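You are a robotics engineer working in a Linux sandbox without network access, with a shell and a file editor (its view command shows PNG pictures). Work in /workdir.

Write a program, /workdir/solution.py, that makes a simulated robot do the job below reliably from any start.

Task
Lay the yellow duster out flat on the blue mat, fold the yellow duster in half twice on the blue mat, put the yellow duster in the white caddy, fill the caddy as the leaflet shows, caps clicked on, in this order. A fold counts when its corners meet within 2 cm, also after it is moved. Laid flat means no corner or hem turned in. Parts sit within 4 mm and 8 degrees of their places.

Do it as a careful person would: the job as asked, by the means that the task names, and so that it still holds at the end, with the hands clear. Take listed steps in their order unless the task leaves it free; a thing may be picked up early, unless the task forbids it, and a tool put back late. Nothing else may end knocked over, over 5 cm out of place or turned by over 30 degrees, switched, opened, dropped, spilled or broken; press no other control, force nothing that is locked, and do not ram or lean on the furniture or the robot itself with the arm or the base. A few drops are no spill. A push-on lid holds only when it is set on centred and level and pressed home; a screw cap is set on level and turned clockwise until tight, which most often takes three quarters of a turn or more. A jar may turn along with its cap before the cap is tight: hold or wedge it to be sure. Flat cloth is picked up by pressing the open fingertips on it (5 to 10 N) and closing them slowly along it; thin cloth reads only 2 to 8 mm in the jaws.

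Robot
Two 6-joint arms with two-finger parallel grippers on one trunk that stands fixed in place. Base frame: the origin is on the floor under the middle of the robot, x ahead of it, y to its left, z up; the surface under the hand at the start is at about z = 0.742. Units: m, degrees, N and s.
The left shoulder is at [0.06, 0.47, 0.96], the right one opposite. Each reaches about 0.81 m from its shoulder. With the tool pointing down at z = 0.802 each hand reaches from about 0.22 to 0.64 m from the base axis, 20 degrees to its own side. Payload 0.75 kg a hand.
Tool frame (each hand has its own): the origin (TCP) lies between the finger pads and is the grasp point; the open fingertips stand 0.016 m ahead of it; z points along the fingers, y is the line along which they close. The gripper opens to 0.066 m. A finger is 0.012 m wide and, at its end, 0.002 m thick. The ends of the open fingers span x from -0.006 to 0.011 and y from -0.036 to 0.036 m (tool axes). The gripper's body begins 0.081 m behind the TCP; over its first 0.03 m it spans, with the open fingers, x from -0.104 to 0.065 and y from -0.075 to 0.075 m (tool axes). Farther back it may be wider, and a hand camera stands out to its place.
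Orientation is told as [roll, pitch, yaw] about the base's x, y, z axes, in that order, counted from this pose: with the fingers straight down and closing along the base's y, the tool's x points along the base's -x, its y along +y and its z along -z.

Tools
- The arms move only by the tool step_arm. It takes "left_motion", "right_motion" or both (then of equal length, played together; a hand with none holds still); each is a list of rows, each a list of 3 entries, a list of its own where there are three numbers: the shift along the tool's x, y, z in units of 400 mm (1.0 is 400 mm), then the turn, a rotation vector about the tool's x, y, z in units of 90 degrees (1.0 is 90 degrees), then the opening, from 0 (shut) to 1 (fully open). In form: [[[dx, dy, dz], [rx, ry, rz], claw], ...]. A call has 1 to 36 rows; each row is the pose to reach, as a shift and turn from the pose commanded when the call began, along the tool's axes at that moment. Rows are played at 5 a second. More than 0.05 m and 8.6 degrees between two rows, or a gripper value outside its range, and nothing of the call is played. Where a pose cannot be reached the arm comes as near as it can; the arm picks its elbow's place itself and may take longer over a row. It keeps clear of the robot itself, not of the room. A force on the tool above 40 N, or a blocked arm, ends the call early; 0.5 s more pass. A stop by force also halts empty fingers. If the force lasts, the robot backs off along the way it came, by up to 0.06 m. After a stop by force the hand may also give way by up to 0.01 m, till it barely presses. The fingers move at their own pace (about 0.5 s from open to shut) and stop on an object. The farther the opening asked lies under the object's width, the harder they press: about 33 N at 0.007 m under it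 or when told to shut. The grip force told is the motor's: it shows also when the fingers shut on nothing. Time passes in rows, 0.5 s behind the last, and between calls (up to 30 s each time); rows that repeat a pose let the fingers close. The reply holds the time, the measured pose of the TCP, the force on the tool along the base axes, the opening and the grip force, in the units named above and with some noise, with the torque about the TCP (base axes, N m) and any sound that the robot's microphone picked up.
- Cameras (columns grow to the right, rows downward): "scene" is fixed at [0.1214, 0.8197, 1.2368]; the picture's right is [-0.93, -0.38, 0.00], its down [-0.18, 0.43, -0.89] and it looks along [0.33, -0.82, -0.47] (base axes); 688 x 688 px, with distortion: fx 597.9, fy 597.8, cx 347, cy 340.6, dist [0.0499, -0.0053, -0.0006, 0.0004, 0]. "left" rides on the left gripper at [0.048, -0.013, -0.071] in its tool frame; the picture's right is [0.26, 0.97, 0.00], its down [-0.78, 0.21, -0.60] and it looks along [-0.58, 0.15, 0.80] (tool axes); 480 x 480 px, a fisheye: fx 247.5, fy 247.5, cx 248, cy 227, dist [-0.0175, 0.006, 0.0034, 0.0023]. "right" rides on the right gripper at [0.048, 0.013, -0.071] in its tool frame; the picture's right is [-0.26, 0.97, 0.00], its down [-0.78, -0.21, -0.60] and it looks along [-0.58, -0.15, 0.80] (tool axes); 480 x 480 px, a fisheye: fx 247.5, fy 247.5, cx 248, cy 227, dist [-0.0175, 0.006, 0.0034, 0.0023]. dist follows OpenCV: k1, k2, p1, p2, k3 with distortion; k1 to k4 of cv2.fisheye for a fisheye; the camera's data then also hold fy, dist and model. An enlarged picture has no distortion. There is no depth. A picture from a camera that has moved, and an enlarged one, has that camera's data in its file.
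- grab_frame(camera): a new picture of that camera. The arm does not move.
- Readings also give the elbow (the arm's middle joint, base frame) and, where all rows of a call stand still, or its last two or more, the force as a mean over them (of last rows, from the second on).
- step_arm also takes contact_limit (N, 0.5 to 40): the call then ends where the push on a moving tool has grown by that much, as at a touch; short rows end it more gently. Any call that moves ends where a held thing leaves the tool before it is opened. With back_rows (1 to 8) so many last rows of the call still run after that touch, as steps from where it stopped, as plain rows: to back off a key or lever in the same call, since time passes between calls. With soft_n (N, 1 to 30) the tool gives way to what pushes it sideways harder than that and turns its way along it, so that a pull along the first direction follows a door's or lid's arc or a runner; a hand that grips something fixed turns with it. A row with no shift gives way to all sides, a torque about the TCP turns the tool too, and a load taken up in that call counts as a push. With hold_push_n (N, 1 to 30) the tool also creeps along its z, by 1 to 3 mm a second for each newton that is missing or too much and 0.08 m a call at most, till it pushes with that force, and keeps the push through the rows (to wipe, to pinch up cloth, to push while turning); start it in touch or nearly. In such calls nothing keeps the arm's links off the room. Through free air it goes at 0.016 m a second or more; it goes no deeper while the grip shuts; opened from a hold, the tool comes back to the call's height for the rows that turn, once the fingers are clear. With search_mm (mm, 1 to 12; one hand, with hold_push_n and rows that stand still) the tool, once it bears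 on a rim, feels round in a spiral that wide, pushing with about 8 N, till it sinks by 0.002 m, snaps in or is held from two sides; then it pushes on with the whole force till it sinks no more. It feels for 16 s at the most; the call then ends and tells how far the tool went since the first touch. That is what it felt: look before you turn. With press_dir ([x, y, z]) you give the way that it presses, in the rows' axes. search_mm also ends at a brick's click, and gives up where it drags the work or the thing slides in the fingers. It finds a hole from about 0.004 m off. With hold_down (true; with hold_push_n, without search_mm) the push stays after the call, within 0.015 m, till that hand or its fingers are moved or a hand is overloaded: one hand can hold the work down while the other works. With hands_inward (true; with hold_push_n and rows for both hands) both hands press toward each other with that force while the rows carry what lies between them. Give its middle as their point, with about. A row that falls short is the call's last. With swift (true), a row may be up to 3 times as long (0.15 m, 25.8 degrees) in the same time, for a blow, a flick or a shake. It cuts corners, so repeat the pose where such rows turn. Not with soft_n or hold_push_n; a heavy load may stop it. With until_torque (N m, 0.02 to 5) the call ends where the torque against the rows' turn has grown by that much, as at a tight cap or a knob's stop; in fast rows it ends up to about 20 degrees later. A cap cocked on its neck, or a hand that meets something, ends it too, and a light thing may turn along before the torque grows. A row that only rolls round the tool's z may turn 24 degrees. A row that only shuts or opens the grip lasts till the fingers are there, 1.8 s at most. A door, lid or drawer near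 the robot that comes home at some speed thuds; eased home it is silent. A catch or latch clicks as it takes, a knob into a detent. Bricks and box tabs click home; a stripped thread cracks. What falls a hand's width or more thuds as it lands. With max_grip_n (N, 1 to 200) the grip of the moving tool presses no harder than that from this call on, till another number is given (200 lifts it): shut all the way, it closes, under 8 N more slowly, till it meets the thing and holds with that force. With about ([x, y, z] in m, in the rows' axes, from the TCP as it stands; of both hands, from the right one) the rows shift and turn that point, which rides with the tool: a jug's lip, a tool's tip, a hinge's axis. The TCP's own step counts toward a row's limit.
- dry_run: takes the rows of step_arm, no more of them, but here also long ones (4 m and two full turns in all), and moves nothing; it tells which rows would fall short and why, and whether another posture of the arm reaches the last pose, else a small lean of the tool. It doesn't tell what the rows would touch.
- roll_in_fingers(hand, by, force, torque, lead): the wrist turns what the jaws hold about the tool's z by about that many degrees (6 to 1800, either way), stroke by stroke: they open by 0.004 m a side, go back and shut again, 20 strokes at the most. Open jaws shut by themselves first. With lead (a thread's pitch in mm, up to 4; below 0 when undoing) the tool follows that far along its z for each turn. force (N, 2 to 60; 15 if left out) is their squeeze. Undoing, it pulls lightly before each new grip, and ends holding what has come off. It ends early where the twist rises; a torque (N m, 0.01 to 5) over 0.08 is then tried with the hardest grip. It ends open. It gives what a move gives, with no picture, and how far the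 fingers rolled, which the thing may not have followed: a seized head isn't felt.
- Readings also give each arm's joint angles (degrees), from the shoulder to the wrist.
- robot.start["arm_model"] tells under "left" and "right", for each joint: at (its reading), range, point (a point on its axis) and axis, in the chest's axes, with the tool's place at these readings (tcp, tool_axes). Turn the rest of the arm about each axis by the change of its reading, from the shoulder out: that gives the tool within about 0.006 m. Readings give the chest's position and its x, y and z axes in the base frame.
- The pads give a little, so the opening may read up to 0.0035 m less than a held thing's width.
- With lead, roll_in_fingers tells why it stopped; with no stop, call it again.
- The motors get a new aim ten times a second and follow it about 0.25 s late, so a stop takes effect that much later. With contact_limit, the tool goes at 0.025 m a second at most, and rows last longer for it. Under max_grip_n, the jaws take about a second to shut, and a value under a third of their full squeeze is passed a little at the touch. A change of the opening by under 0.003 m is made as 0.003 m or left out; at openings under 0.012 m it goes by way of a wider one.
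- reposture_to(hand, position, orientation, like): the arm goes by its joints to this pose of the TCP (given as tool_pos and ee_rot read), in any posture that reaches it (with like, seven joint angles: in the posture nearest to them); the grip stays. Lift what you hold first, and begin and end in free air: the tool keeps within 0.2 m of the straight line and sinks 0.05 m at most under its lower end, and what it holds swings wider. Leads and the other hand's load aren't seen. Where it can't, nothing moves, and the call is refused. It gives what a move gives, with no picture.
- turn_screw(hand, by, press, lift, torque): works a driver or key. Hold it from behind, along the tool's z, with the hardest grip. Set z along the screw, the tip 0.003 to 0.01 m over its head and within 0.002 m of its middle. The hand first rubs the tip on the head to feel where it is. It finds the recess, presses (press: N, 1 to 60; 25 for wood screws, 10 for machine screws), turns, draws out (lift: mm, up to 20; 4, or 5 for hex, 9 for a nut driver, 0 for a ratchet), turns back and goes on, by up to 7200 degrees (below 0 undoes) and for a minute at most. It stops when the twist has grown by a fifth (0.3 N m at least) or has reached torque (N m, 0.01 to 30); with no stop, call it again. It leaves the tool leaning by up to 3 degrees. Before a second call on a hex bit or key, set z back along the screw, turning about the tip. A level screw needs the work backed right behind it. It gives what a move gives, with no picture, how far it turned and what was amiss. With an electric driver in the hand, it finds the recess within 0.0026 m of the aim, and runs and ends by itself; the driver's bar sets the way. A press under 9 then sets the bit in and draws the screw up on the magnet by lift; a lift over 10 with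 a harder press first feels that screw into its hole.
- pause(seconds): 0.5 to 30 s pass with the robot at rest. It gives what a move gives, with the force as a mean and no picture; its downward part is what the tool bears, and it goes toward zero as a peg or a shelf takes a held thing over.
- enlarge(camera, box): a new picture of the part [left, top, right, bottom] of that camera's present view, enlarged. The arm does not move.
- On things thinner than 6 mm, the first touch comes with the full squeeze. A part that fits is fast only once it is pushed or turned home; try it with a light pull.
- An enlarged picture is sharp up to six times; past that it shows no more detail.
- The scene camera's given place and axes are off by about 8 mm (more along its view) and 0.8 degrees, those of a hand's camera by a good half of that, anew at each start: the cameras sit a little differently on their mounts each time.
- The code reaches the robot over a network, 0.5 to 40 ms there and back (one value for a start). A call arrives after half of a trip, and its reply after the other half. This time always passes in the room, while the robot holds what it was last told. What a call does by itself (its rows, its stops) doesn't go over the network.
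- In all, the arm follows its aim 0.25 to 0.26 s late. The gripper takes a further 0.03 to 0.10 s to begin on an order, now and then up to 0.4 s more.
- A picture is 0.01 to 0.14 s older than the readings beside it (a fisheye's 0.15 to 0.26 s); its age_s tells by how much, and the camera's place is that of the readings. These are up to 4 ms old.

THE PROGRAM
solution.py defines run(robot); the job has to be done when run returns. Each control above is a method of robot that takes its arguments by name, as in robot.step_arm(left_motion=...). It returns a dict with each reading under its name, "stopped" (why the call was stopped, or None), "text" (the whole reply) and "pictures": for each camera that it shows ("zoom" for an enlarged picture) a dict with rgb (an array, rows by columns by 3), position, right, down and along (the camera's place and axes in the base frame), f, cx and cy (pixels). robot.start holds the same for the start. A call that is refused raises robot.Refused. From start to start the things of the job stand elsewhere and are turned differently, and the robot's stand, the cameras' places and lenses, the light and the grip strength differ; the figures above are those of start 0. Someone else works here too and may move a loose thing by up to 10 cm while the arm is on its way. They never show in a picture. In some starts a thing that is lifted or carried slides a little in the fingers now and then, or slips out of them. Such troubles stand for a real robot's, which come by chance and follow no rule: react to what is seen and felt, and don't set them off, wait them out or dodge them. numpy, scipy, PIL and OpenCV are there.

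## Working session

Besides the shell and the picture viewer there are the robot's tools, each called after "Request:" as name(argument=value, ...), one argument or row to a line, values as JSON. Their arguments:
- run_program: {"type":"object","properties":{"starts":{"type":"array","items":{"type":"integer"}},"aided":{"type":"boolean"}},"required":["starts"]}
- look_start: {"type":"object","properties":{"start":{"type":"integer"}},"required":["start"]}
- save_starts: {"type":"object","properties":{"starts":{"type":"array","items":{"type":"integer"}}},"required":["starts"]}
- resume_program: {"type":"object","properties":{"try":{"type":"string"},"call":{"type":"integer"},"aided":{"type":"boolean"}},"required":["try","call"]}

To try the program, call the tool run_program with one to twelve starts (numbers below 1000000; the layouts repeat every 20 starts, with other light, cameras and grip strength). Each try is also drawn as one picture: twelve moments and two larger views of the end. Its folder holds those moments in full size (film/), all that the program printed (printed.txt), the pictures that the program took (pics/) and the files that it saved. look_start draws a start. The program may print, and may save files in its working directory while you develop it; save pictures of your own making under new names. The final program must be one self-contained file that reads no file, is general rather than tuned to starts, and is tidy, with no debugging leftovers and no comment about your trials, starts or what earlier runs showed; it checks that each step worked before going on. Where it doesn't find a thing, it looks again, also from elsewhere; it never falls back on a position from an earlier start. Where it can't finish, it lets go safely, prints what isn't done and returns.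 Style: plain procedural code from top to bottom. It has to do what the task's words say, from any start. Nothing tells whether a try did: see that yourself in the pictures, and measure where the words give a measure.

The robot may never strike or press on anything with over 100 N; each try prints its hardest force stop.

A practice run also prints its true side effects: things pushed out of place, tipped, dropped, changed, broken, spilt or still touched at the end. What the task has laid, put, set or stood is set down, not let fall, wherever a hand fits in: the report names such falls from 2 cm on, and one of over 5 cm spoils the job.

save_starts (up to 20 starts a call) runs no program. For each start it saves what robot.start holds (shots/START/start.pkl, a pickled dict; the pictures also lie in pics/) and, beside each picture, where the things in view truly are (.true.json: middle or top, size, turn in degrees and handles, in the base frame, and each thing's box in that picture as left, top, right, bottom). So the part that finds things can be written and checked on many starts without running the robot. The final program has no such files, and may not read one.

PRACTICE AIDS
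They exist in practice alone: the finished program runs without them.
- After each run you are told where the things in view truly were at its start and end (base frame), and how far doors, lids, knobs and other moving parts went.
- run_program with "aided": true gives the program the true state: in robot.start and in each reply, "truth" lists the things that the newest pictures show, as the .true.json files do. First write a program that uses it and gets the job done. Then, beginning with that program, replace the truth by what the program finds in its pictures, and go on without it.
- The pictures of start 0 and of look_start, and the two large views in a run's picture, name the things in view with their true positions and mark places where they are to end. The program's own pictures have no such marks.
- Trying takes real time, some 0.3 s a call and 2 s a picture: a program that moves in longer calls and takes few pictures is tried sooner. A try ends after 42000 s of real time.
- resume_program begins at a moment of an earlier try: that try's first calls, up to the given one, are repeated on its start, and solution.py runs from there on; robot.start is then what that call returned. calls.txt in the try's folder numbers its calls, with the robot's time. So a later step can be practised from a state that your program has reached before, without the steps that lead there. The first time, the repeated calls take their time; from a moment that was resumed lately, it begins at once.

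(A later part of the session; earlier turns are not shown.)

```bash
cd /workdir && cat src/h_clothdo.py src/j_fold.py
```

```text
# ---------------------------------------------------------------- handling the duster

V = {}  #DBG
CLOTH_GRIP = 18


def tips_at(xy, z, R, opening):
    return tcp_for(at_height(xy, z), R), R, opening


def yaw_of(R):
    """The heading of a tool, apart from its lean."""
    axis = np.cross(R[:, 2], -UP)
    upright = rotvec(unit(axis) * np.arccos(np.clip(-R[2, 2], -1, 1))) @ R
    return angle_of(-upright[:, 0])


def pinch_options(hand, xy, ridge, opening, strict=1.0, wish=None):
    """Poses for a pinch at xy whose ridge runs about along a heading, as (cost, pose), the cheapest first.

    The fingers catch best when they lean."""
    options, room = [], obstacles()
    toward, ground = bearing(hand, xy), ground_at(xy)
    for off in np.r_[-90:270:15, -7.5, 7.5, 172.5, 187.5]:
        heading = toward + wrap(ridge + off - toward)
        least = least_tilt(hand, [at_height(xy, ground + 0.01), at_height(xy, ground + 0.06)], heading, margin=0.006)
        for tilt in [] if least is None else sorted({max(least, tilt) for tilt in (0, 12, 18, 24, 27, 30, 36, 42)}):
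            goal = tips_at(xy, ground + 0.0055 * np.sin(np.radians(tilt)) - 0.001, facing(heading, tilt), opening)
            clear = min(gap(fine_balls(*raised(goal, z)), room) for z in (0, 0.04))
            if clear > 0.002 and reachable(hand, *goal[:2]):
                cost = strict * (wrap(off, 180) / 25) ** 2 + ((tilt - 18) / (40 if tilt > 18 else 14)) ** 2 + 2 * max(0, 1 - clear / 0.025) ** 2
                options.append((cost + (wrap(heading - (toward if wish is None else wish)) / 90) ** 2, goal))
    return sorted(options, key=lambda option: option[0])


def corner_options(hand, at, inward, inset, opening, strict=1.0, wish=None):
    """The fingers straddle the corner and fold it along its bisector, from which it springs flat again."""
    return pinch_options(hand, at + inset * inward, angle_of(inward), opening, strict, wish)


def pair_poses(options):
    """The cheapest pair of a left and a right option that keeps the arms apart, as (cost, poses), or None."""
    balls = {hand: [arm_balls(hand, *goal) for _, goal in options[hand][:60]] for hand in HANDS}
    pairs = sorted((options["left"][i][0] + options["right"][j][0], i, j)
                   for i in range(len(balls["left"])) for j in range(len(balls["right"])))
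    for cost, i, j in pairs:
        if gap(balls["left"][i], balls["right"][j]) > 0.016:
            return cost, {"left": options["left"][i][1], "right": options["right"][j][1]}
    return None


def shifted(hands, shifts):
    return {hand: (S["aim"][hand][0] + at_height(shifts[hand], 0),) for hand in hands}


def press_down(goals, force):
    """From just above, bring the fingertips to bear. Tells whether that went without a stop."""
    settle(list(goals), 0.002, 1)
    return not move({hand: pressed(hand, goal, force) for hand, goal in goals.items()}, step=0.008)


def nip(goals, force, gives):
    """Press the fingertips down, slide them by what the pinch takes up of the cloth, and draw them together."""
    if press_down(goals, force):
        if gives:
            move(shifted(goals, gives), step=0.006)
        for _ in range(3):
            set_jaws({hand: 0.0 for hand in goals}, hold=1, max_grip_n=CLOTH_GRIP)
            if all(width(hand) < 0.0008 or S["reply"][hand + "_grip_force"] > 0.7 * CLOTH_GRIP for hand in goals):
                break
    dbg('nip', *[(h[0], round(np.degrees(np.arccos(-g[1][2, 2]))), round(yaw_of(g[1])), width(h), S['reply'][h + '_grip_force'], (miss(h) * 1000).round().tolist()) for h, g in goals.items()])  #DBG


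def approach(goals):
    """Take hands to just above their poses, and an idle hand out of the way."""
    ways = {hand: [raised(goal, 0.05), raised(goal, 0.02), raised(goal, 0.011)] for hand, goal in goals.items()}
    travel({hand: ways.get(hand, rest_pose(hand)) for hand in HANDS})


def pinch(goals, gives=None):
    """Pinch up the duster. Tells whether every hand has cloth; if not, all let go."""
    approach(goals)
    nip(goals, 6, gives)
    missed = {hand: goal for hand, goal in goals.items() if not has_cloth(hand)}
    if missed:
        move({hand: (goal[0] + 0.02 * UP,) for hand, goal in missed.items()}, step=0.02)
        set_jaws({hand: goal[2] for hand, goal in missed.items()})
        move({hand: raised(goal, 0.011) for hand, goal in missed.items()}, step=0.02)
        nip(missed, 10, gives)
    if all(has_cloth(hand) for hand in goals):
        move({hand: (at_height(S["aim"][hand][0], goal[0][2] + 0.025), goal[1]) for hand, goal in goals.items()}, step=0.02)
    if all(has_cloth(hand) for hand in goals):
        return True
    dbg('MISSED')  #DBG
    let_go(goals)
    return False


def unpinch(goals, slides=None):
    """Press the held cloth down and spread the fingers on it, so that the ridge between them lies flat again."""
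    shut = {hand: (*goal[:2], 0.0) for hand, goal in goals.items()}
    move({hand: raised(goal, 0.011) for hand, goal in shut.items()}, step=0.01)
    press_down(shut, V['unp'])
    set_jaws({hand: goal[2] for hand, goal in goals.items()}, rows=4, hold=1)
    if slides:
        move(shifted(goals, slides), step=0.006)
    move({hand: (S["aim"][hand][0] + 0.045 * UP,) for hand in goals}, step=0.02)


def stroke(goals, slides):
    """Slide the uppermost layer of the duster with the fingertips."""
    approach(goals)
    if press_down({hand: raised(goal, 0.002) for hand, goal in goals.items()}, 2.5):
        move(shifted(goals, slides), step=0.005)
    move({hand: (S["aim"][hand][0] + 0.04 * UP,) for hand in goals}, step=0.02)


def has_cloth(hand):
    return 0.0008 < width(hand) < 0.02


def let_go(hands, opening=0.045):
    """Open the fingers and lift them off."""
    set_jaws({h: opening for h in hands})
    move({h: (S["aim"][h][0] - 0.02 * S["aim"][h][1][:, 2] + 0.04 * UP,) for h in hands}, step=0.03)


def holding(hand, xy, height, yaw, lean=10, swing=0.0):
    """A pose with the shut fingertips at xy, so high over the mat, leaning as nearly so far as the reach allows.

    It leans away from the shoulder, or with swing that much more toward the tool's own heading."""
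    toward = bearing(hand, xy) + swing * wrap(yaw - bearing(hand, xy), 180)
    steepest = None
    for tilt in sorted(np.arange(0, 66, 2.5), key=lambda tilt: abs(tilt - lean)):
        goal = tips_at(xy, MAT_Z + height, facing(toward, tilt, np.clip(wrap(yaw - toward), -150, 150)), 0.0)
        body = hand_balls(goal[0], goal[1], 0.045)
        if steepest is None or (body[:, 2] - body[:, 3])[body[:, 3] > 0.02].min() > MAT_Z + 0.006:
            if reachable(hand, goal[0], goal[1], 0.008):
                return goal
            steepest = goal if steepest is None or goal[1][2, 2] > steepest[1][2, 2] else steepest
    if swing > 0:
        return holding(hand, xy, height, yaw, lean, swing - 0.25)
    if norm(xy - S["shoulder"][hand][:2]) < 0.5:
        steepest = tips_at(xy, MAT_Z + height, facing(toward, 0, np.clip(wrap(yaw - toward), -150, 150)), 0.0)
    p = pulled_in(hand, steepest[0], steepest[1], 0)
    if norm(p - steepest[0]) > 0.004: dbg('short', hand, np.round(xy, 3), round(height, 3), norm(p - steepest[0]).round(3))  #DBG
    return p, steepest[1], 0.0


def carry(ways, step=0.04, **options):
    """Take the fingertips through waypoints (xy, height, yaw), leaning the hands apart as far as needed."""
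    for lean, swing in ((10, 0), (20, 0), (30, 0), (30, 1), (35, 1), (40, 1), (40, 0.5), (45, 1)):
        poses = {hand: [holding(hand, *point, lean, swing) for point in way] for hand, way in ways.items()}
        if way_gap(poses) > 0.015:
            break
    if lean > 10: dbg('lean', lean, swing, way_gap(poses).round(3))  #DBG
    return move(poses, step=step, **options)


def grip_of(hand):
    """Where the fingertips are meant to be, and the tool's heading."""
    p, R, _ = S["aim"][hand]
    return (p + R @ TIP)[:2], yaw_of(R)


def line_ways(marks):
    """Waypoints for two hands that hold a line.

    A mark is the line's middle, height, heading (right to left) and length."""
    (left, left_yaw), (right, right_yaw) = grip_of("left"), grip_of("right")
    first = angle_of(left - right)
    return {hand: [(np.asarray(middle) + SIDE[hand] * span / 2 * direction(heading), height, yaw + wrap(heading - first))
                   for middle, height, heading, span in marks] for hand, yaw in zip(HANDS, (left_yaw, right_yaw))}


def hang_up(middle, height, heading, slack=0.0, **options):
    """Lift the held line, turn it and take it to a place."""
    left, right = grip_of("left")[0], grip_of("right")[0]
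    start, first = (left + right) / 2, angle_of(left - right)
    return carry(line_ways([(start + t * (middle - start), h * height, first + t * wrap(heading - first), norm(left - right) - slack)
                            for t, h in ((0, 0.4), (0.15, 0.75), (0.4, 1), (0.7, 1), (1, 1))]), **options)


def held_span():
    return norm(grip_of("left")[0] - grip_of("right")[0])


def work_centre():
    """Where the middle of the flat duster is to lie: on the mat, in reach of both hands, and away from the parts."""
    slack = MAT_HALF - SIDE_LENGTH / 2 - 0.02
    return S["mat"][:2] + np.clip([0.45 - S["mat"][0], -0.015 - 0.4 * max(0.0, S["mat"][:2].sum() - 0.6)], -slack, slack)


def drag_out(hand):
    """Let the duster hang from one hand, then draw it down along the mat's diagonal."""
    side, centre = SIDE[hand], work_centre()
    start = np.array([max(centre[0] - 0.15, S["mat"][0] - 0.18), centre[1] - side * 0.14])
    for reach in np.arange(0.16, 0.0, -0.02):
        end = centre + [0.15, side * reach]
        if room_gap(holding(hand, end, 0.02, bearing(hand, end))) > 0.04:
            break
    here, yaw = grip_of(hand)
    other = {OTHER[hand]: [rest_pose(OTHER[hand])] * 3}
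    move({hand: [holding(hand, here, h, yaw + t * wrap(bearing(hand, here) - yaw), 35 * t) for h, t in ((0.15, 0.2), (0.3, 0.6), (0.5, 1))], **other})
    if has_cloth(hand):
        move({hand: holding(hand, start, 0.44, bearing(hand, start), 35)}, hold=2)
        points = [(start + t * (end - start), h) for t, h in ((0.4, 0.24), (0.85, 0.05), (1, 0.022))]
        carry({hand: [(xy, h, bearing(hand, xy)) for xy, h in points]})
    held = has_cloth(hand)
    let_go([hand])
    return held


def stretch(most):
    """Draw the hands apart till the duster is taut between them. Returns their distance then."""
    def apart(by, **options):
        return move({h: (S["aim"][h][0] + [0, SIDE[h] * by / 2, 0],) for h in HANDS}, **options)

    apart(0.016, step=0.004)
    if most > held_span() and apart(most - held_span(), step=0.005, contact_limit=5):
        dbg('taut', round(held_span(), 3))  #DBG
        for hand in HANDS:
            find_track(hand)
        return held_span() - 0.006
    return held_span()


def lay_down(start, end, height, heading, span, hold=0):
    """Draw the hanging duster down from start to end, with the held line clear of what stands about."""
    room = obstacles()
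    for slack, aside in [(slack, aside) for slack in np.arange(0, max(0.001, span - 0.29), 0.02) for aside in (0, 0.012, -0.012, 0.024, -0.024)]:
        ways = line_ways([(start + t * (end - start + [0, aside]), max(0.022, h * height), heading, span - min(1, 1.3 * t) * slack)
                          for t, h in ((0.05, 0.88), (0.45, 0.46), (0.86, 0.11), (1, 0))])
        if span < 0.3 or min(gap(fine_balls(*holding(hand, *point)[:2], 0.045), room) for hand in HANDS for point in ways[hand][1:]) > 0.012:
            break
    carry(ways, step=0.035, hold=hold)
    dbg('laid', round(slack + abs(aside), 3), *[(width(h), (miss(h) * 1000).round().tolist()) for h in HANDS])  #DBG


def still_held():
    """Tells whether both hands still have the duster. If only one has, that one lays it down."""
    holders = [hand for hand in HANDS if has_cloth(hand)]
    if len(holders) < 2:
        dbg('LOST', holders)  #DBG
        let_go([hand for hand in HANDS if hand not in holders])
    if len(holders) == 1:
        drag_out(holders[0])
    return len(holders) == 2


# ---------------------------------------------------------------- folding the duster and putting it away


def closed_side():
    """The hand on whose side the first fold comes to lie."""
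    return "right" if S["mat"][1] < 0.035 else "left"


def first_fold(cloth):
    """Lift the duster by the middles of its sides, so that it falls in half, and lay it down lengthwise."""
    near, far = by_nearness(cloth["corners"])
    middles = {h: (near[h] + far[h]) / 2 for h in HANDS}
    across, side = unit(middles["left"] - middles["right"]), SIDE[closed_side()]
    found = pair_poses({h: pinch_options(h, middles[h] - SIDE[h] * V['mid_in'] * across, angle_of(across), V['mid'], 20, side * 90) for h in HANDS})
    snap(cloth, found[1], 'flat')  #DBG
    if not found or not pinch(found[1]):
        return False
    tcloth('pinched')  #DBG
    x, span = max(S["mat"][0] - MAT_HALF[0] + 0.015, 0.275) + SIDE_LENGTH / 2, held_span()
    across = np.sqrt(0.785 ** 2 - (x + span / 2 - S["shoulder"]["left"][0]) ** 2) - S["shoulder"]["left"][1]
    y = S["mat"][1] + np.clip(side * max(0.15, 0.22 - across) - S["mat"][1], 0.025 - MAT_HALF[1], MAT_HALF[1] - 0.025)
    start = np.array([x, y - side * 0.22])
    hang_up(start, 0.17, 90 - side * 90, hold=2)
    tcloth('hang')  #DBG
    if not still_held():
        return False
    lay_down(start, np.array([x, y]), 0.17, 90 - side * 90, span, 1)
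    tcloth('down')  #DBG
    let_go(HANDS)
    return True


def hover_pose(hand, at, inward):
    """A pose from which the hand's camera sees the hems at a point from outside, or None."""
    for height in (0.05, 0.08, 0.11):
        for swing in (0, 15, -15, 30, -30, 45, -45, 60, -60):
            for tilt in (36, 42, 30, 24, 18):
                goal = tips_at(at, MAT_Z + height, facing(angle_of(inward) + swing, tilt), JAW)
                if reachable(hand, *goal[:2], 0.004) and gap(arm_balls(hand, *goal), obstacles()) > 0.01:
                    return goal
    return None


def close_look(hand, at, inward, half=0.04):
    goal = hover_pose(hand, at, inward)
    if goal is None:
        return None
    travel({hand: goal, OTHER[hand]: rest_pose(OTHER[hand])}, hold=1)
    return look(hand, box_round(at + 0.015 * inward, half))


def hem_at(view, near, out):
    """Where the duster ends, on the line through a point."""
    line = near + np.arange(0.03, -0.03, -0.0005)[:, None] * out
    seen = sample(cloth_mask(view).astype(np.float32), project(view, np.c_[line, np.full(len(line), MAT_Z + 0.001)])[None])[0]
    return line[np.argmax(seen > 0.5)]


def second_fold(cloth):
    """Lift the strip by its middle, so that it falls in half, and lay it down away from the robot.

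    At the open side the upper layer is pushed back first, so that the fingertips bear on the lower one and pinch up both."""
    near, far = by_nearness(cloth["corners"])
    closed, loose = closed_side(), OTHER[closed_side()]
    middles = {h: (near[h] + far[h]) / 2 for h in HANDS}
    out = unit(middles[loose] - middles[closed])
    push = pinch_options(loose, middles[loose] - 0.015 * out, angle_of(out), V['m_open'], 3)
    if not push:
        return False
    stroke({loose: push[0][1]}, {loose: -V['back'] * out})
    move({loose: raised((push[0][1][0] - at_height(0.01 * out, 0), *push[0][1][1:]), 0.05)}, step=0.02, hold=1)
    edge = hem_at(look(loose, box_round(middles[loose], 0.04)), middles[loose], out)
    tcloth('pushed')  #DBG
    found = pair_poses({closed: pinch_options(closed, middles[closed] + V['c_in'] * out, angle_of(out), V['c_open'], 20),
                        loose: [o for o in pinch_options(loose, edge - V['m_in'] * out, angle_of(out), V['m_open'], 20) if -o[1][1][2, 2] < 0.92]})
    snap(cloth, found and found[1], 'strip')  #DBG
    if not found or not pinch(found[1]):
        return False
    move({h: (S['aim'][h][0] + 0.025 * UP,) for h in HANDS}, step=0.02, hold=1); look(loose, box_round(middles[loose], 0.06)); tcloth('both')  #DBG
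    span = held_span() - 0.003
    middle = (grip_of("left")[0] + grip_of("right")[0]) / 2
    y = max(S["mat"][1] - MAT_HALF[1] + 0.105, -0.085 if closed == "right" else 0.0)
    end = np.array([max(0.51, S["mat"][0] - MAT_HALF[0] + 0.18), y])
    start = end - [0.24, 0]
    carry(line_ways([(middle, 0.11, 90, span), ((middle + start) / 2, 0.17, 90, span), (start, 0.17, 90, span)]), step=0.025, hold=2)
    look('scene', box_round(start, 0.12, 0.95)); tcloth('hang')  #DBG
    if not still_held():
        return False
    carry(line_ways([(start + t * (end - start), h, 90, span) for t, h in ((0.08, 0.145), (0.35, 0.10), (0.6, 0.055), (0.8, 0.03), (1, 0.022))]), step=0.025, hold=1)
    tcloth('down')  #DBG
    let_go(HANDS)
    return True


def put_away(cloth):
    """Take the folded duster up by a corner and lay it in the tray, with its four loose corners toward the right shoulder."""
    near, far = by_nearness(cloth["corners"])
    centre, loose = cloth["corners"].mean(0), V['put'] == 'stack'
    at = near[OTHER[closed_side()]] if loose else far[closed_side()]
    options = corner_options("right", at, unit(centre - at), *((V['inset3'], V['open3']) if loose else (0.028, 0.04)), 3, angle_of((centre - at) * (1 if loose else -1)))
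    snap(cloth, {'right': options[0][1]} if options else {}, 'packet')  #DBG
    if not options or not pinch({"right": options[0][1]}):
        return False
    tcloth('lifted')  #DBG
    here, yaw = grip_of("right")
    heading = S["caddy"][2] + (225 if loose else 45)
    turn = wrap(heading - angle_of(at - centre))
    out, tray = direction(heading), caddy_point([0.006, 0.006])
    start, end = tray - (norm(at - centre) + 0.003) * out, tray + norm(here - centre) * out
    length = norm(end - start)
    carry({"right": [(here + 0.4 * (centre - here), 0.5 * length, yaw), (centre, length + 0.06, yaw + turn / 3), (start, length + 0.06, yaw + turn)]}, step=0.03, hold=2)
    tcloth('over'); look('scene', box_round(start, 0.15, 1.0))  #DBG
    carry({"right": [(start + t * (end - start), max(0.03, h * length), yaw + turn) for t, h in ((0, 1.08), (0.15, 0.85), (0.6, 0.42), (0.97, 0))]}, step=0.025)
    tcloth('down')  #DBG
    if V['put_unp'] and has_cloth("right"):
        unpinch({"right": tips_at(end, FLOOR_Z + 0.003, facing(yaw + turn, 8), 0.04)})
    else:
        move({"right": holding("right", end, 0.016, yaw + turn)}, step=0.01)
        let_go(["right"], 0.04)
    return True
```

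```bash
cd /workdir && for d in runs/035_*; do echo "== $d"; grep -E " T |nip|MISSED|LOST|left the tool" $d/dbg.txt | awk '/T (flat|pinched)/{f=1} f' | cut -c1-190; done
```

```text
== runs/035_start4087
[140 226s] T pinched 0.9 [276, 317, 281, 318, 425, 420] [[304, 157, 9], [580, 162, 6], [593, -155, 1], [312, -161, 2]]
[141 231s] T hang 0.16 [38, 315, 32, 312, 323, 308] [[278, 37, 29], [283, 75, 26], [598, 84, 39], [590, 55, 28]]
[142 234s] T down 0.48 [17, 318, 6, 317, 322, 313] [[273, -27, 1], [277, -11, 6], [595, -14, 2], [590, -17, 1]]
[147 238s] T FOLD1 0.5 [17, 318, 7, 317, 322, 313] [[273, -27, 1], [277, -11, 6], [595, -13, 3], [590, -17, 1]]
[156 252s] T pushed 0.48 [27, 299, 6, 317, 317, 299] [[273, -27, 1], [291, -8, 6], [590, -11, 4], [590, -17, 2]]
[160 262s] nip ('l', 36, -91, 0.0017, 17.6, [-5.0, 4.0, -9.0]) ('r', 18, 89, 0.0023, 17.7, [1.0, -2.0, -6.0])
[163 264s] T both 0.45 [23, 268, 25, 307, 286, 290] [[278, -32, 1], [295, -20, 10], [563, -11, 4], [585, -23, 1]]
[165 267s] T hang 0.1 [80, 40, 78, 20, 64, 99] [[292, -82, 1], [242, -23, 23], [282, -24, 25], [309, -93, 1]]
[166 271s] T down 0.28 [76, 19, 108, 22, 94, 92] [[317, -94, 1], [355, -29, 6], [369, -17, 4], [325, -115, 1]]
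[171 276s] T FOLD2 0.29 [76, 19, 108, 22, 94, 91] [[317, -94, 1], [354, -29, 7], [369, -17, 4], [325, -115, 1]]
[177 289s] nip ('r', 18, -38, 0.0033, 18.1, [-4.0, -4.0, -7.0])
[178 291s] T lifted 0.27 [78, 17, 89, 22, 74, 91] [[317, -95, 1], [353, -39, 41], [355, -36, 24], [325, -116, 1]]
[179 295s] T over 0.14 [291, 17, 278, 46, 275, 292] [[404, -205, 0], [498, -248, 272], [494, -251, 256], [426, -164, 1]]
[181 298s] T down 0.23 [189, 17, 251, 70, 189, 251] [[388, -202, 12], [362, -386, 44], [359, -388, 27], [434, -149, 1]]
[188 306s] T TRAY 0.24 [189, 12, 251, 68, 191, 250] [[388, -203, 12], [352, -388, 23], [355, -391, 12], [433, -152, 1]]
== runs/035_start4108
[117 197s] T pinched 0.88 [313, 274, 318, 267, 419, 412] [[579, -260, 1], [582, 53, 1], [308, 59, 5], [312, -259, 1]]
[118 202s] T hang 0.15 [313, 26, 315, 15, 325, 304] [[600, 73, 64], [289, 60, 30], [279, 36, 31], [592, 71, 51]]
[119 205s] T down 0.46 [311, 15, 318, 3, 320, 309] [[593, -20, 2], [282, -13, 1], [273, -25, 1], [591, -22, 1]]
[126 212s] T FOLD1 0.49 [310, 16, 319, 1, 319, 310] [[591, -21, 2], [281, -13, 1], [272, -26, 1], [591, -22, 1]]
[135 225s] T pushed 0.48 [285, 30, 318, 6, 312, 291] [[585, -21, 2], [300, -13, 1], [273, -25, 1], [591, -22, 1]]
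[141 236s] nip ('l', 27, -91, 0.0053, 27.0, [-5.0, 5.0, -10.0]) ('r', 30, 89, 0.0026, 17.6, [1.0, -3.0, -6.0])
[144 239s] T both 0.4 [240, 9, 248, 4, 247, 240] [[561, -27, 3], [322, -13, 3], [315, -8, 1], [562, -24, 1]]
[146 242s] T hang 0.12 [79, 15, 35, 44, 77, 41] [[320, -46, 25], [250, -22, 54], [256, -10, 48], [283, -22, 30]]
[147 246s] T down 0.24 [35, 14, 20, 28, 47, 10] [[373, -48, 1], [377, -14, 7], [379, -1, 3], [381, -21, 1]]
[152 251s] T FOLD2 0.26 [35, 14, 20, 29, 48, 10] [[373, -49, 1], [376, -14, 6], [379, -1, 3], [381, -21, 1]]
[158 264s] nip ('r', 18, -48, 0.0032, 16.5, [2.0, -2.0, -5.0])
[159 266s] T lifted 0.23 [63, 8, 48, 34, 64, 50] [[373, -49, 1], [383, -11, 50], [381, -4, 46], [388, -18, 1]]
[160 270s] T over 0.13 [288, 11, 284, 48, 285, 287] [[438, -250, 14], [496, -338, 282], [488, -344, 278], [462, -289, 1]]
[162 274s] T down 0.26 [278, 11, 228, 60, 285, 222] [[449, -211, 9], [369, -473, 51], [360, -479, 47], [422, -264, 1]]
[171 284s] T TRAY 0.28 [272, 10, 225, 53, 277, 220] [[442, -217, 4], [349, -473, 15], [342, -476, 9], [415, -263, 1]]
== runs/035_start4122
[161 261s] T pinched 0.87 [316, 275, 315, 266, 418, 414] [[593, -73, 4], [592, 243, 8], [317, 240, 7], [327, -75, 1]]
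[162 266s] T hang 0.13 [315, 32, 314, 4, 317, 312] [[269, -73, 40], [584, -79, 31], [585, -47, 29], [272, -70, 41]]
[163 269s] T down 0.47 [315, 10, 317, 16, 315, 317] [[268, 24, 5], [583, 11, 11], [583, 14, 1], [267, 40, 2]]
[170 276s] T FOLD1 0.5 [315, 11, 317, 16, 315, 317] [[268, 24, 5], [583, 10, 11], [583, 14, 1], [267, 40, 2]]
[179 289s] T pushed 0.49 [313, 10, 317, 17, 313, 317] [[270, 23, 4], [583, 10, 10], [583, 14, 1], [267, 40, 3]]
[183 299s] nip ('l', 27, -94, 0.0056, 18.2, [-4.0, 2.0, -7.0]) ('r', 27, 86, 0.0021, 17.7, [-5.0, -3.0, -9.0])
[186 301s] T both 0.46 [233, 40, 308, 53, 268, 276] [[310, 7, 3], [543, 2, 9], [577, 20, 1], [269, 42, 4]]
[188 304s] T hang 0.16 [28, 200, 77, 153, 221, 137] [[252, -83, 40], [278, -73, 39], [365, 103, 1], [305, 55, 1]]
[189 308s] T down 0.33 [10, 190, 66, 181, 197, 175] [[386, -90, 6], [388, -82, 1], [368, 106, 1], [315, 75, 26]]
[194 312s] T FOLD2 0.36 [10, 190, 67, 184, 198, 177] [[387, -91, 4], [388, -82, 1], [368, 106, 1], [314, 76, 27]]
== runs/035_start4144
[194 323s] T pinched 0.87 [274, 316, 265, 318, 423, 409] [[322, 145, 1], [596, 150, 9], [609, -166, 6], [344, -172, 3]]
[195 328s] T hang 0.12 [38, 315, 34, 317, 334, 300] [[306, 58, 25], [324, 91, 28], [638, 91, 46], [623, 74, 20]]
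[196 331s] T down 0.47 [22, 317, 17, 318, 333, 302] [[308, -25, 2], [324, -13, 11], [641, -28, 8], [626, -20, 5]]
[205 340s] T FOLD1 0.51 [23, 316, 17, 318, 332, 301] [[308, -25, 3], [325, -12, 11], [640, -28, 6], [626, -20, 2]]
[213 352s] T pushed 0.5 [38, 295, 13, 318, 328, 284] [[308, -25, 3], [342, -10, 11], [636, -27, 7], [626, -20, 2]]
[217 363s] nip ('l', 42, -88, 0.0075, 16.1, [-5.0, 6.0, -11.0]) ('r', 18, 92, 0.0032, 17.7, [-1.0, -5.0, -8.0])
[220 366s] T both 0.43 [25, 256, 26, 257, 277, 235] [[329, -30, 3], [350, -19, 11], [606, -23, 3], [585, -7, 2]]
[222 370s] T hang 0.1 [31, 65, 39, 30, 52, 29] [[236, -24, 12], [229, -20, 42], [284, -43, 16], [257, -20, 33]]
[223 373s] T down 0.26 [29, 33, 28, 32, 30, 14] [[350, -27, 2], [376, -20, 13], [369, -50, 1], [382, -25, 1]]
[228 379s] T FOLD2 0.27 [28, 32, 28, 32, 30, 14] [[350, -28, 3], [375, -20, 12], [370, -50, 1], [382, -25, 1]]
[234 393s] nip ('r', 18, -36, 0.0035, 17.1, [-2.0, -3.0, -5.0])
[235 394s] T lifted 0.24 [17, 26, 10, 43, 43, 27] [[351, -34, 39], [357, -41, 25], [371, -50, 5], [369, -41, 1]]
[236 399s] T over 0.13 [18, 292, 45, 289, 307, 274] [[546, -244, 283], [552, -242, 266], [464, -153, 2], [488, -192, 5]]
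[238 402s] T down 0.32 [17, 244, 49, 206, 248, 201] [[406, -387, 46], [412, -386, 30], [449, -147, 1], [463, -194, 1]]
[246 413s] T TRAY 0.34 [18, 240, 49, 214, 256, 199] [[400, -398, 12], [397, -381, 7], [449, -147, 1], [463, -194, 1]]
== runs/035_start4161
[176 275s] T pinched 0.89 [276, 315, 276, 317, 415, 425] [[389, 238, 4], [665, 232, 13], [653, -83, 1], [377, -79, 1]]
[177 279s] T hang 0.15 [16, 315, 13, 317, 313, 319] [[684, -53, 36], [684, -66, 45], [371, -41, 27], [368, -28, 27]]
[178 282s] T down 0.47 [15, 316, 8, 318, 315, 320] [[676, 49, 1], [677, 52, 16], [361, 58, 1], [358, 65, 2]]
[183 288s] T FOLD1 0.49 [15, 316, 8, 318, 315, 320] [[676, 49, 1], [677, 52, 16], [361, 58, 1], [358, 65, 2]]
[192 301s] T pushed 0.49 [14, 298, 19, 318, 302, 315] [[676, 50, 3], [672, 53, 16], [374, 54, 1], [358, 64, 1]]
[198 312s] nip ('l', 18, -92, 0.0051, 15.3, [-4.0, 1.0, -6.0]) ('r', 40, 58, 0.0, 16.6, [0.0, -10.0, -12.0])
[199 312s] STOP stopped in row 3 (right hand): the held thing left the tool; the commanded pose is now the measured one
[204 320s] nip ('r', 40, 58, 0.0, 19.5, [6.0, -16.0, -19.0])
[204 320s] MISSED
[211 327s] T FOLD2 0.47 [19, 290, 10, 295, 288, 297] [[667, 48, 1], [668, 60, 16], [378, 56, 1], [371, 63, 1]]
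== runs/035_start4183
[105 168s] T pinched 0.87 [305, 274, 317, 265, 411, 412] [[667, -198, 1], [658, 107, 1], [384, 100, 6], [403, -216, 3]]
[106 173s] T hang 0.15 [314, 26, 311, 18, 320, 305] [[689, 35, 79], [380, 42, 25], [374, 17, 27], [682, 43, 64]]
[107 176s] T down 0.45 [316, 20, 318, 4, 321, 313] [[679, -42, 1], [363, -37, 1], [358, -56, 1], [676, -39, 1]]
[114 183s] T FOLD1 0.51 [315, 19, 318, 5, 321, 312] [[679, -43, 1], [364, -38, 1], [358, -56, 1], [676, -39, 1]]
[123 195s] T pushed 0.49 [302, 29, 318, 4, 320, 300] [[678, -43, 1], [376, -33, 1], [358, -56, 1], [676, -39, 1]]
[129 206s] nip ('l', 38, -59, 0.0021, 16.1, [1.0, 13.0, -13.0]) ('r', 18, 91, 0.0, 15.1, [-3.0, -1.0, -9.0])
[130 206s] STOP stopped in row 4 (right hand): the held thing left the tool; the commanded pose is now the measured one
[135 215s] nip ('r', 18, 91, 0.0023, 16.0, [-7.0, -3.0, -12.0])
[138 217s] T both 0.45 [231, 75, 307, 14, 294, 243] [[657, -52, 4], [428, -24, 1], [363, -62, 1], [670, -49, 1]]
[140 221s] T hang 0.12 [46, 148, 36, 109, 104, 154] [[278, -27, 34], [251, 1, 58], [322, -113, -4], [354, -98, 1]]
[141 224s] T down 0.33 [27, 226, 94, 106, 200, 132] [[396, -10, 1], [414, 10, 1], [310, -191, 2], [350, -106, 1]]
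[148 231s] T FOLD2 0.35 [27, 227, 92, 109, 201, 135] [[396, -10, 1], [414, 10, 1], [309, -191, 3], [348, -108, 1]]
== runs/035_start4206
[221 366s] T pinched 0.9 [278, 317, 275, 313, 423, 415] [[608, -216, 1], [330, -210, 1], [334, 107, 6], [609, 97, 10]]
[222 371s] T hang 0.15 [20, 313, 28, 311, 322, 304] [[631, 86, 38], [623, 68, 32], [310, 67, 26], [320, 92, 32]]
[223 373s] T down 0.48 [6, 318, 17, 312, 322, 308] [[626, -15, 2], [622, -19, 1], [304, -28, 1], [314, -18, 11]]
[228 379s] T FOLD1 0.51 [6, 318, 18, 312, 322, 308] [[626, -15, 2], [622, -20, 1], [304, -28, 1], [314, -18, 12]]
[237 392s] T pushed 0.49 [6, 318, 25, 300, 319, 299] [[623, -14, 2], [622, -20, 1], [304, -28, 1], [323, -15, 12]]
[243 404s] nip ('l', 30, -89, 0.0024, 23.7, [-6.0, 4.0, -12.0]) ('r', 27, 91, 0.0, 15.6, [-1.0, -3.0, -6.0])
[244 404s] STOP stopped in row 3 (right hand): the held thing left the tool; the commanded pose is now the measured one
[249 412s] nip ('r', 27, 91, 0.0052, 23.6, [-4.0, -2.0, -10.0])
[252 415s] T both 0.45 [26, 296, 49, 233, 278, 252] [[588, -13, 2], [607, -30, 9], [310, -31, 1], [355, -11, 9]]
[254 418s] T hang 0.15 [193, 75, 134, 38, 127, 205] [[280, 3, 43], [378, -158, 2], [321, -110, 1], [244, -10, 47]]
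[255 422s] T down 0.3 [165, 74, 185, 16, 199, 152] [[391, 6, 6], [378, -158, 1], [306, -174, 1], [385, -7, 12]]
[262 430s] T FOLD2 0.34 [165, 75, 185, 16, 200, 152] [[391, 6, 6], [378, -158, 1], [305, -174, 1], [385, -7, 12]]
== runs/035_start4238
== runs/035_start4240
[125 206s] T pinched 0.89 [277, 316, 278, 316, 427, 415] [[590, -174, 1], [313, -162, 1], [317, 154, 3], [595, 142, 1]]
[126 210s] T hang 0.16 [12, 311, 42, 315, 318, 310] [[597, 80, 38], [592, 71, 31], [284, 29, 31], [282, 71, 25]]
[127 213s] T down 0.48 [6, 317, 19, 316, 323, 311] [[594, -13, 2], [589, -16, 1], [272, -29, 1], [278, -12, 7]]
[132 218s] T FOLD1 0.5 [7, 316, 19, 316, 323, 310] [[594, -12, 5], [588, -15, 3], [272, -29, 1], [278, -12, 7]]
[141 231s] T pushed 0.48 [4, 316, 28, 300, 318, 299] [[589, -11, 4], [588, -15, 3], [272, -29, 1], [289, -8, 8]]
[145 242s] nip ('l', 42, -90, 0.0053, 16.0, [-4.0, 4.0, -11.0]) ('r', 18, 90, 0.0027, 17.5, [-2.0, -2.0, -6.0])
[148 244s] T both 0.4 [6, 244, 5, 245, 248, 241] [[562, -13, 4], [558, -8, 3], [314, -4, 1], [317, -2, 5]]
[150 248s] T hang 0.11 [15, 21, 47, 67, 35, 57] [[293, -17, 35], [283, -6, 36], [271, 5, 50], [227, -11, 46]]
[151 251s] T down 0.24 [13, 15, 20, 17, 28, 12] [[383, -25, 1], [382, -12, 1], [381, 3, 1], [372, -14, 7]]
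[156 257s] T FOLD2 0.25 [12, 15, 20, 18, 27, 13] [[383, -24, 1], [382, -12, 1], [381, 3, 1], [371, -13, 8]]
[162 269s] nip ('r', 18, -45, 0.0061, 16.8, [-3.0, -4.0, -8.0])
[163 271s] T lifted 0.22 [10, 10, 21, 10, 20, 12] [[384, -24, 1], [385, -14, 2], [387, -4, 1], [378, -21, 9]]
[164 276s] T over 0.12 [10, 26, 38, 38, 17, 42] [[288, -434, 111], [289, -441, 104], [285, -423, 123], [286, -455, 143]]
[166 279s] T down 0.21 [15, 21, 30, 24, 8, 25] [[367, -393, 4], [370, -408, 4], [360, -389, 4], [384, -397, 21]]
[173 287s] T TRAY 0.22 [15, 22, 29, 21, 10, 22] [[373, -391, 4], [375, -406, 4], [364, -387, 4], [387, -395, 19]]
== runs/035_start4273
== runs/035_start4285
[113 188s] T pinched 0.9 [278, 318, 273, 313, 422, 416] [[588, 245, 3], [310, 241, 2], [316, -77, 5], [589, -68, 13]]
[114 193s] T hang 0.12 [37, 316, 25, 313, 319, 314] [[586, -95, 38], [587, -59, 30], [271, -54, 29], [274, -79, 30]]
[115 195s] T down 0.48 [4, 318, 16, 313, 317, 314] [[587, 13, 3], [588, 16, 1], [270, 11, 1], [274, 11, 17]]
[120 201s] T FOLD1 0.49 [5, 318, 18, 310, 316, 313] [[586, 13, 4], [588, 16, 1], [270, 11, 1], [276, 11, 18]]
[128 213s] T pushed 0.49 [13, 318, 27, 290, 308, 300] [[578, 8, 3], [588, 16, 2], [270, 11, 1], [289, 8, 20]]
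[132 221s] nip ('l', 27, -89, 0.0022, 19.3, [-1.0, 3.0, -5.0]) ('r', 30, 91, 0.0028, 24.2, [-3.0, -4.0, -9.0])
[135 224s] T both 0.42 [6, 261, 21, 243, 256, 249] [[551, 6, 3], [556, 8, 1], [295, 3, 1], [308, 6, 17]]
[137 227s] T hang 0.1 [19, 8, 19, 36, 24, 26] [[284, -61, 24], [270, -73, 22], [262, -71, 22], [249, -59, 30]]
[138 231s] T down 0.23 [9, 6, 19, 20, 13, 22] [[376, -68, 1], [371, -74, 2], [367, -75, 7], [374, -65, 21]]
[143 236s] T FOLD2 0.25 [9, 6, 19, 20, 13, 22] [[376, -68, 1], [371, -74, 2], [367, -75, 7], [374, -65, 21]]
[148 246s] nip ('r', 35, 44, 0.0031, 20.4, [-5.0, -7.0, -14.0])
[149 247s] T lifted 0.24 [8, 6, 25, 23, 10, 27] [[380, -69, 1], [376, -76, 3], [373, -72, 7], [390, -61, 20]]
[150 252s] T over 0.13 [18, 61, 38, 97, 67, 95] [[318, -301, 60], [304, -310, 54], [294, -350, 99], [303, -363, 133]]
[152 255s] T down 0.22 [61, 68, 40, 64, 60, 87] [[357, -236, 4], [302, -244, 28], [343, -294, 6], [375, -293, 30]]
[159 263s] T TRAY 0.23 [58, 65, 42, 66, 60, 83] [[361, -231, 4], [310, -242, 30], [347, -289, 4], [379, -289, 31]]
== runs/035_start4317
[94 146s] T pinched 0.88 [271, 315, 274, 319, 417, 419] [[344, 110, 6], [615, 94, 3], [598, -221, 1], [324, -208, 1]]
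[95 151s] T hang 0.13 [14, 308, 16, 316, 320, 305] [[311, 55, 22], [322, 63, 25], [629, 74, 47], [626, 78, 32]]
[96 153s] T down 0.47 [12, 315, 5, 319, 321, 313] [[303, -22, 1], [309, -13, 5], [624, -13, 2], [622, -8, 1]]
[105 162s] T FOLD1 0.49 [12, 314, 4, 319, 320, 313] [[303, -22, 1], [309, -13, 5], [623, -12, 2], [622, -8, 1]]
[114 174s] T pushed 0.49 [17, 300, 7, 318, 313, 305] [[304, -21, 1], [317, -11, 4], [617, -12, 3], [622, -8, 1]]
[118 186s] nip ('l', 27, -90, 0.0029, 19.5, [-4.0, 3.0, -9.0]) ('r', 27, 90, 0.0034, 18.9, [-3.0, -2.0, -6.0])
[121 189s] T both 0.41 [13, 240, 10, 255, 253, 242] [[334, -9, 1], [347, -7, 4], [587, -14, 3], [589, -4, 1]]
[123 192s] T hang 0.09 [28, 26, 11, 12, 16, 32] [[261, -12, 24], [257, -6, 51], [274, -14, 33], [273, -9, 23]]
[124 196s] T down 0.25 [21, 10, 19, 5, 21, 21] [[368, -8, 2], [387, -4, 9], [389, -10, 1], [370, -13, 1]]
[129 201s] T FOLD2 0.26 [21, 10, 19, 6, 22, 20] [[367, -8, 2], [386, -4, 9], [389, -10, 1], [370, -13, 1]]
[135 213s] nip ('r', 18, -45, 0.0056, 22.7, [-5.0, -5.0, -8.0])
[136 214s] T lifted 0.25 [25, 7, 19, 2, 21, 24] [[377, -14, 2], [401, -11, 7], [397, -9, 1], [378, -12, 1]]
[137 220s] T over 0.12 [27, 16, 41, 28, 15, 54] [[394, -460, 61], [379, -476, 76], [381, -463, 67], [412, -441, 52]]
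[139 223s] T down 0.21 [19, 24, 33, 33, 13, 50] [[444, -449, 4], [442, -468, 6], [446, -447, 17], [467, -425, 4]]
[147 234s] T TRAY 0.21 [20, 21, 35, 29, 13, 45] [[443, -436, 4], [439, -456, 5], [441, -439, 17], [468, -421, 4]]
```

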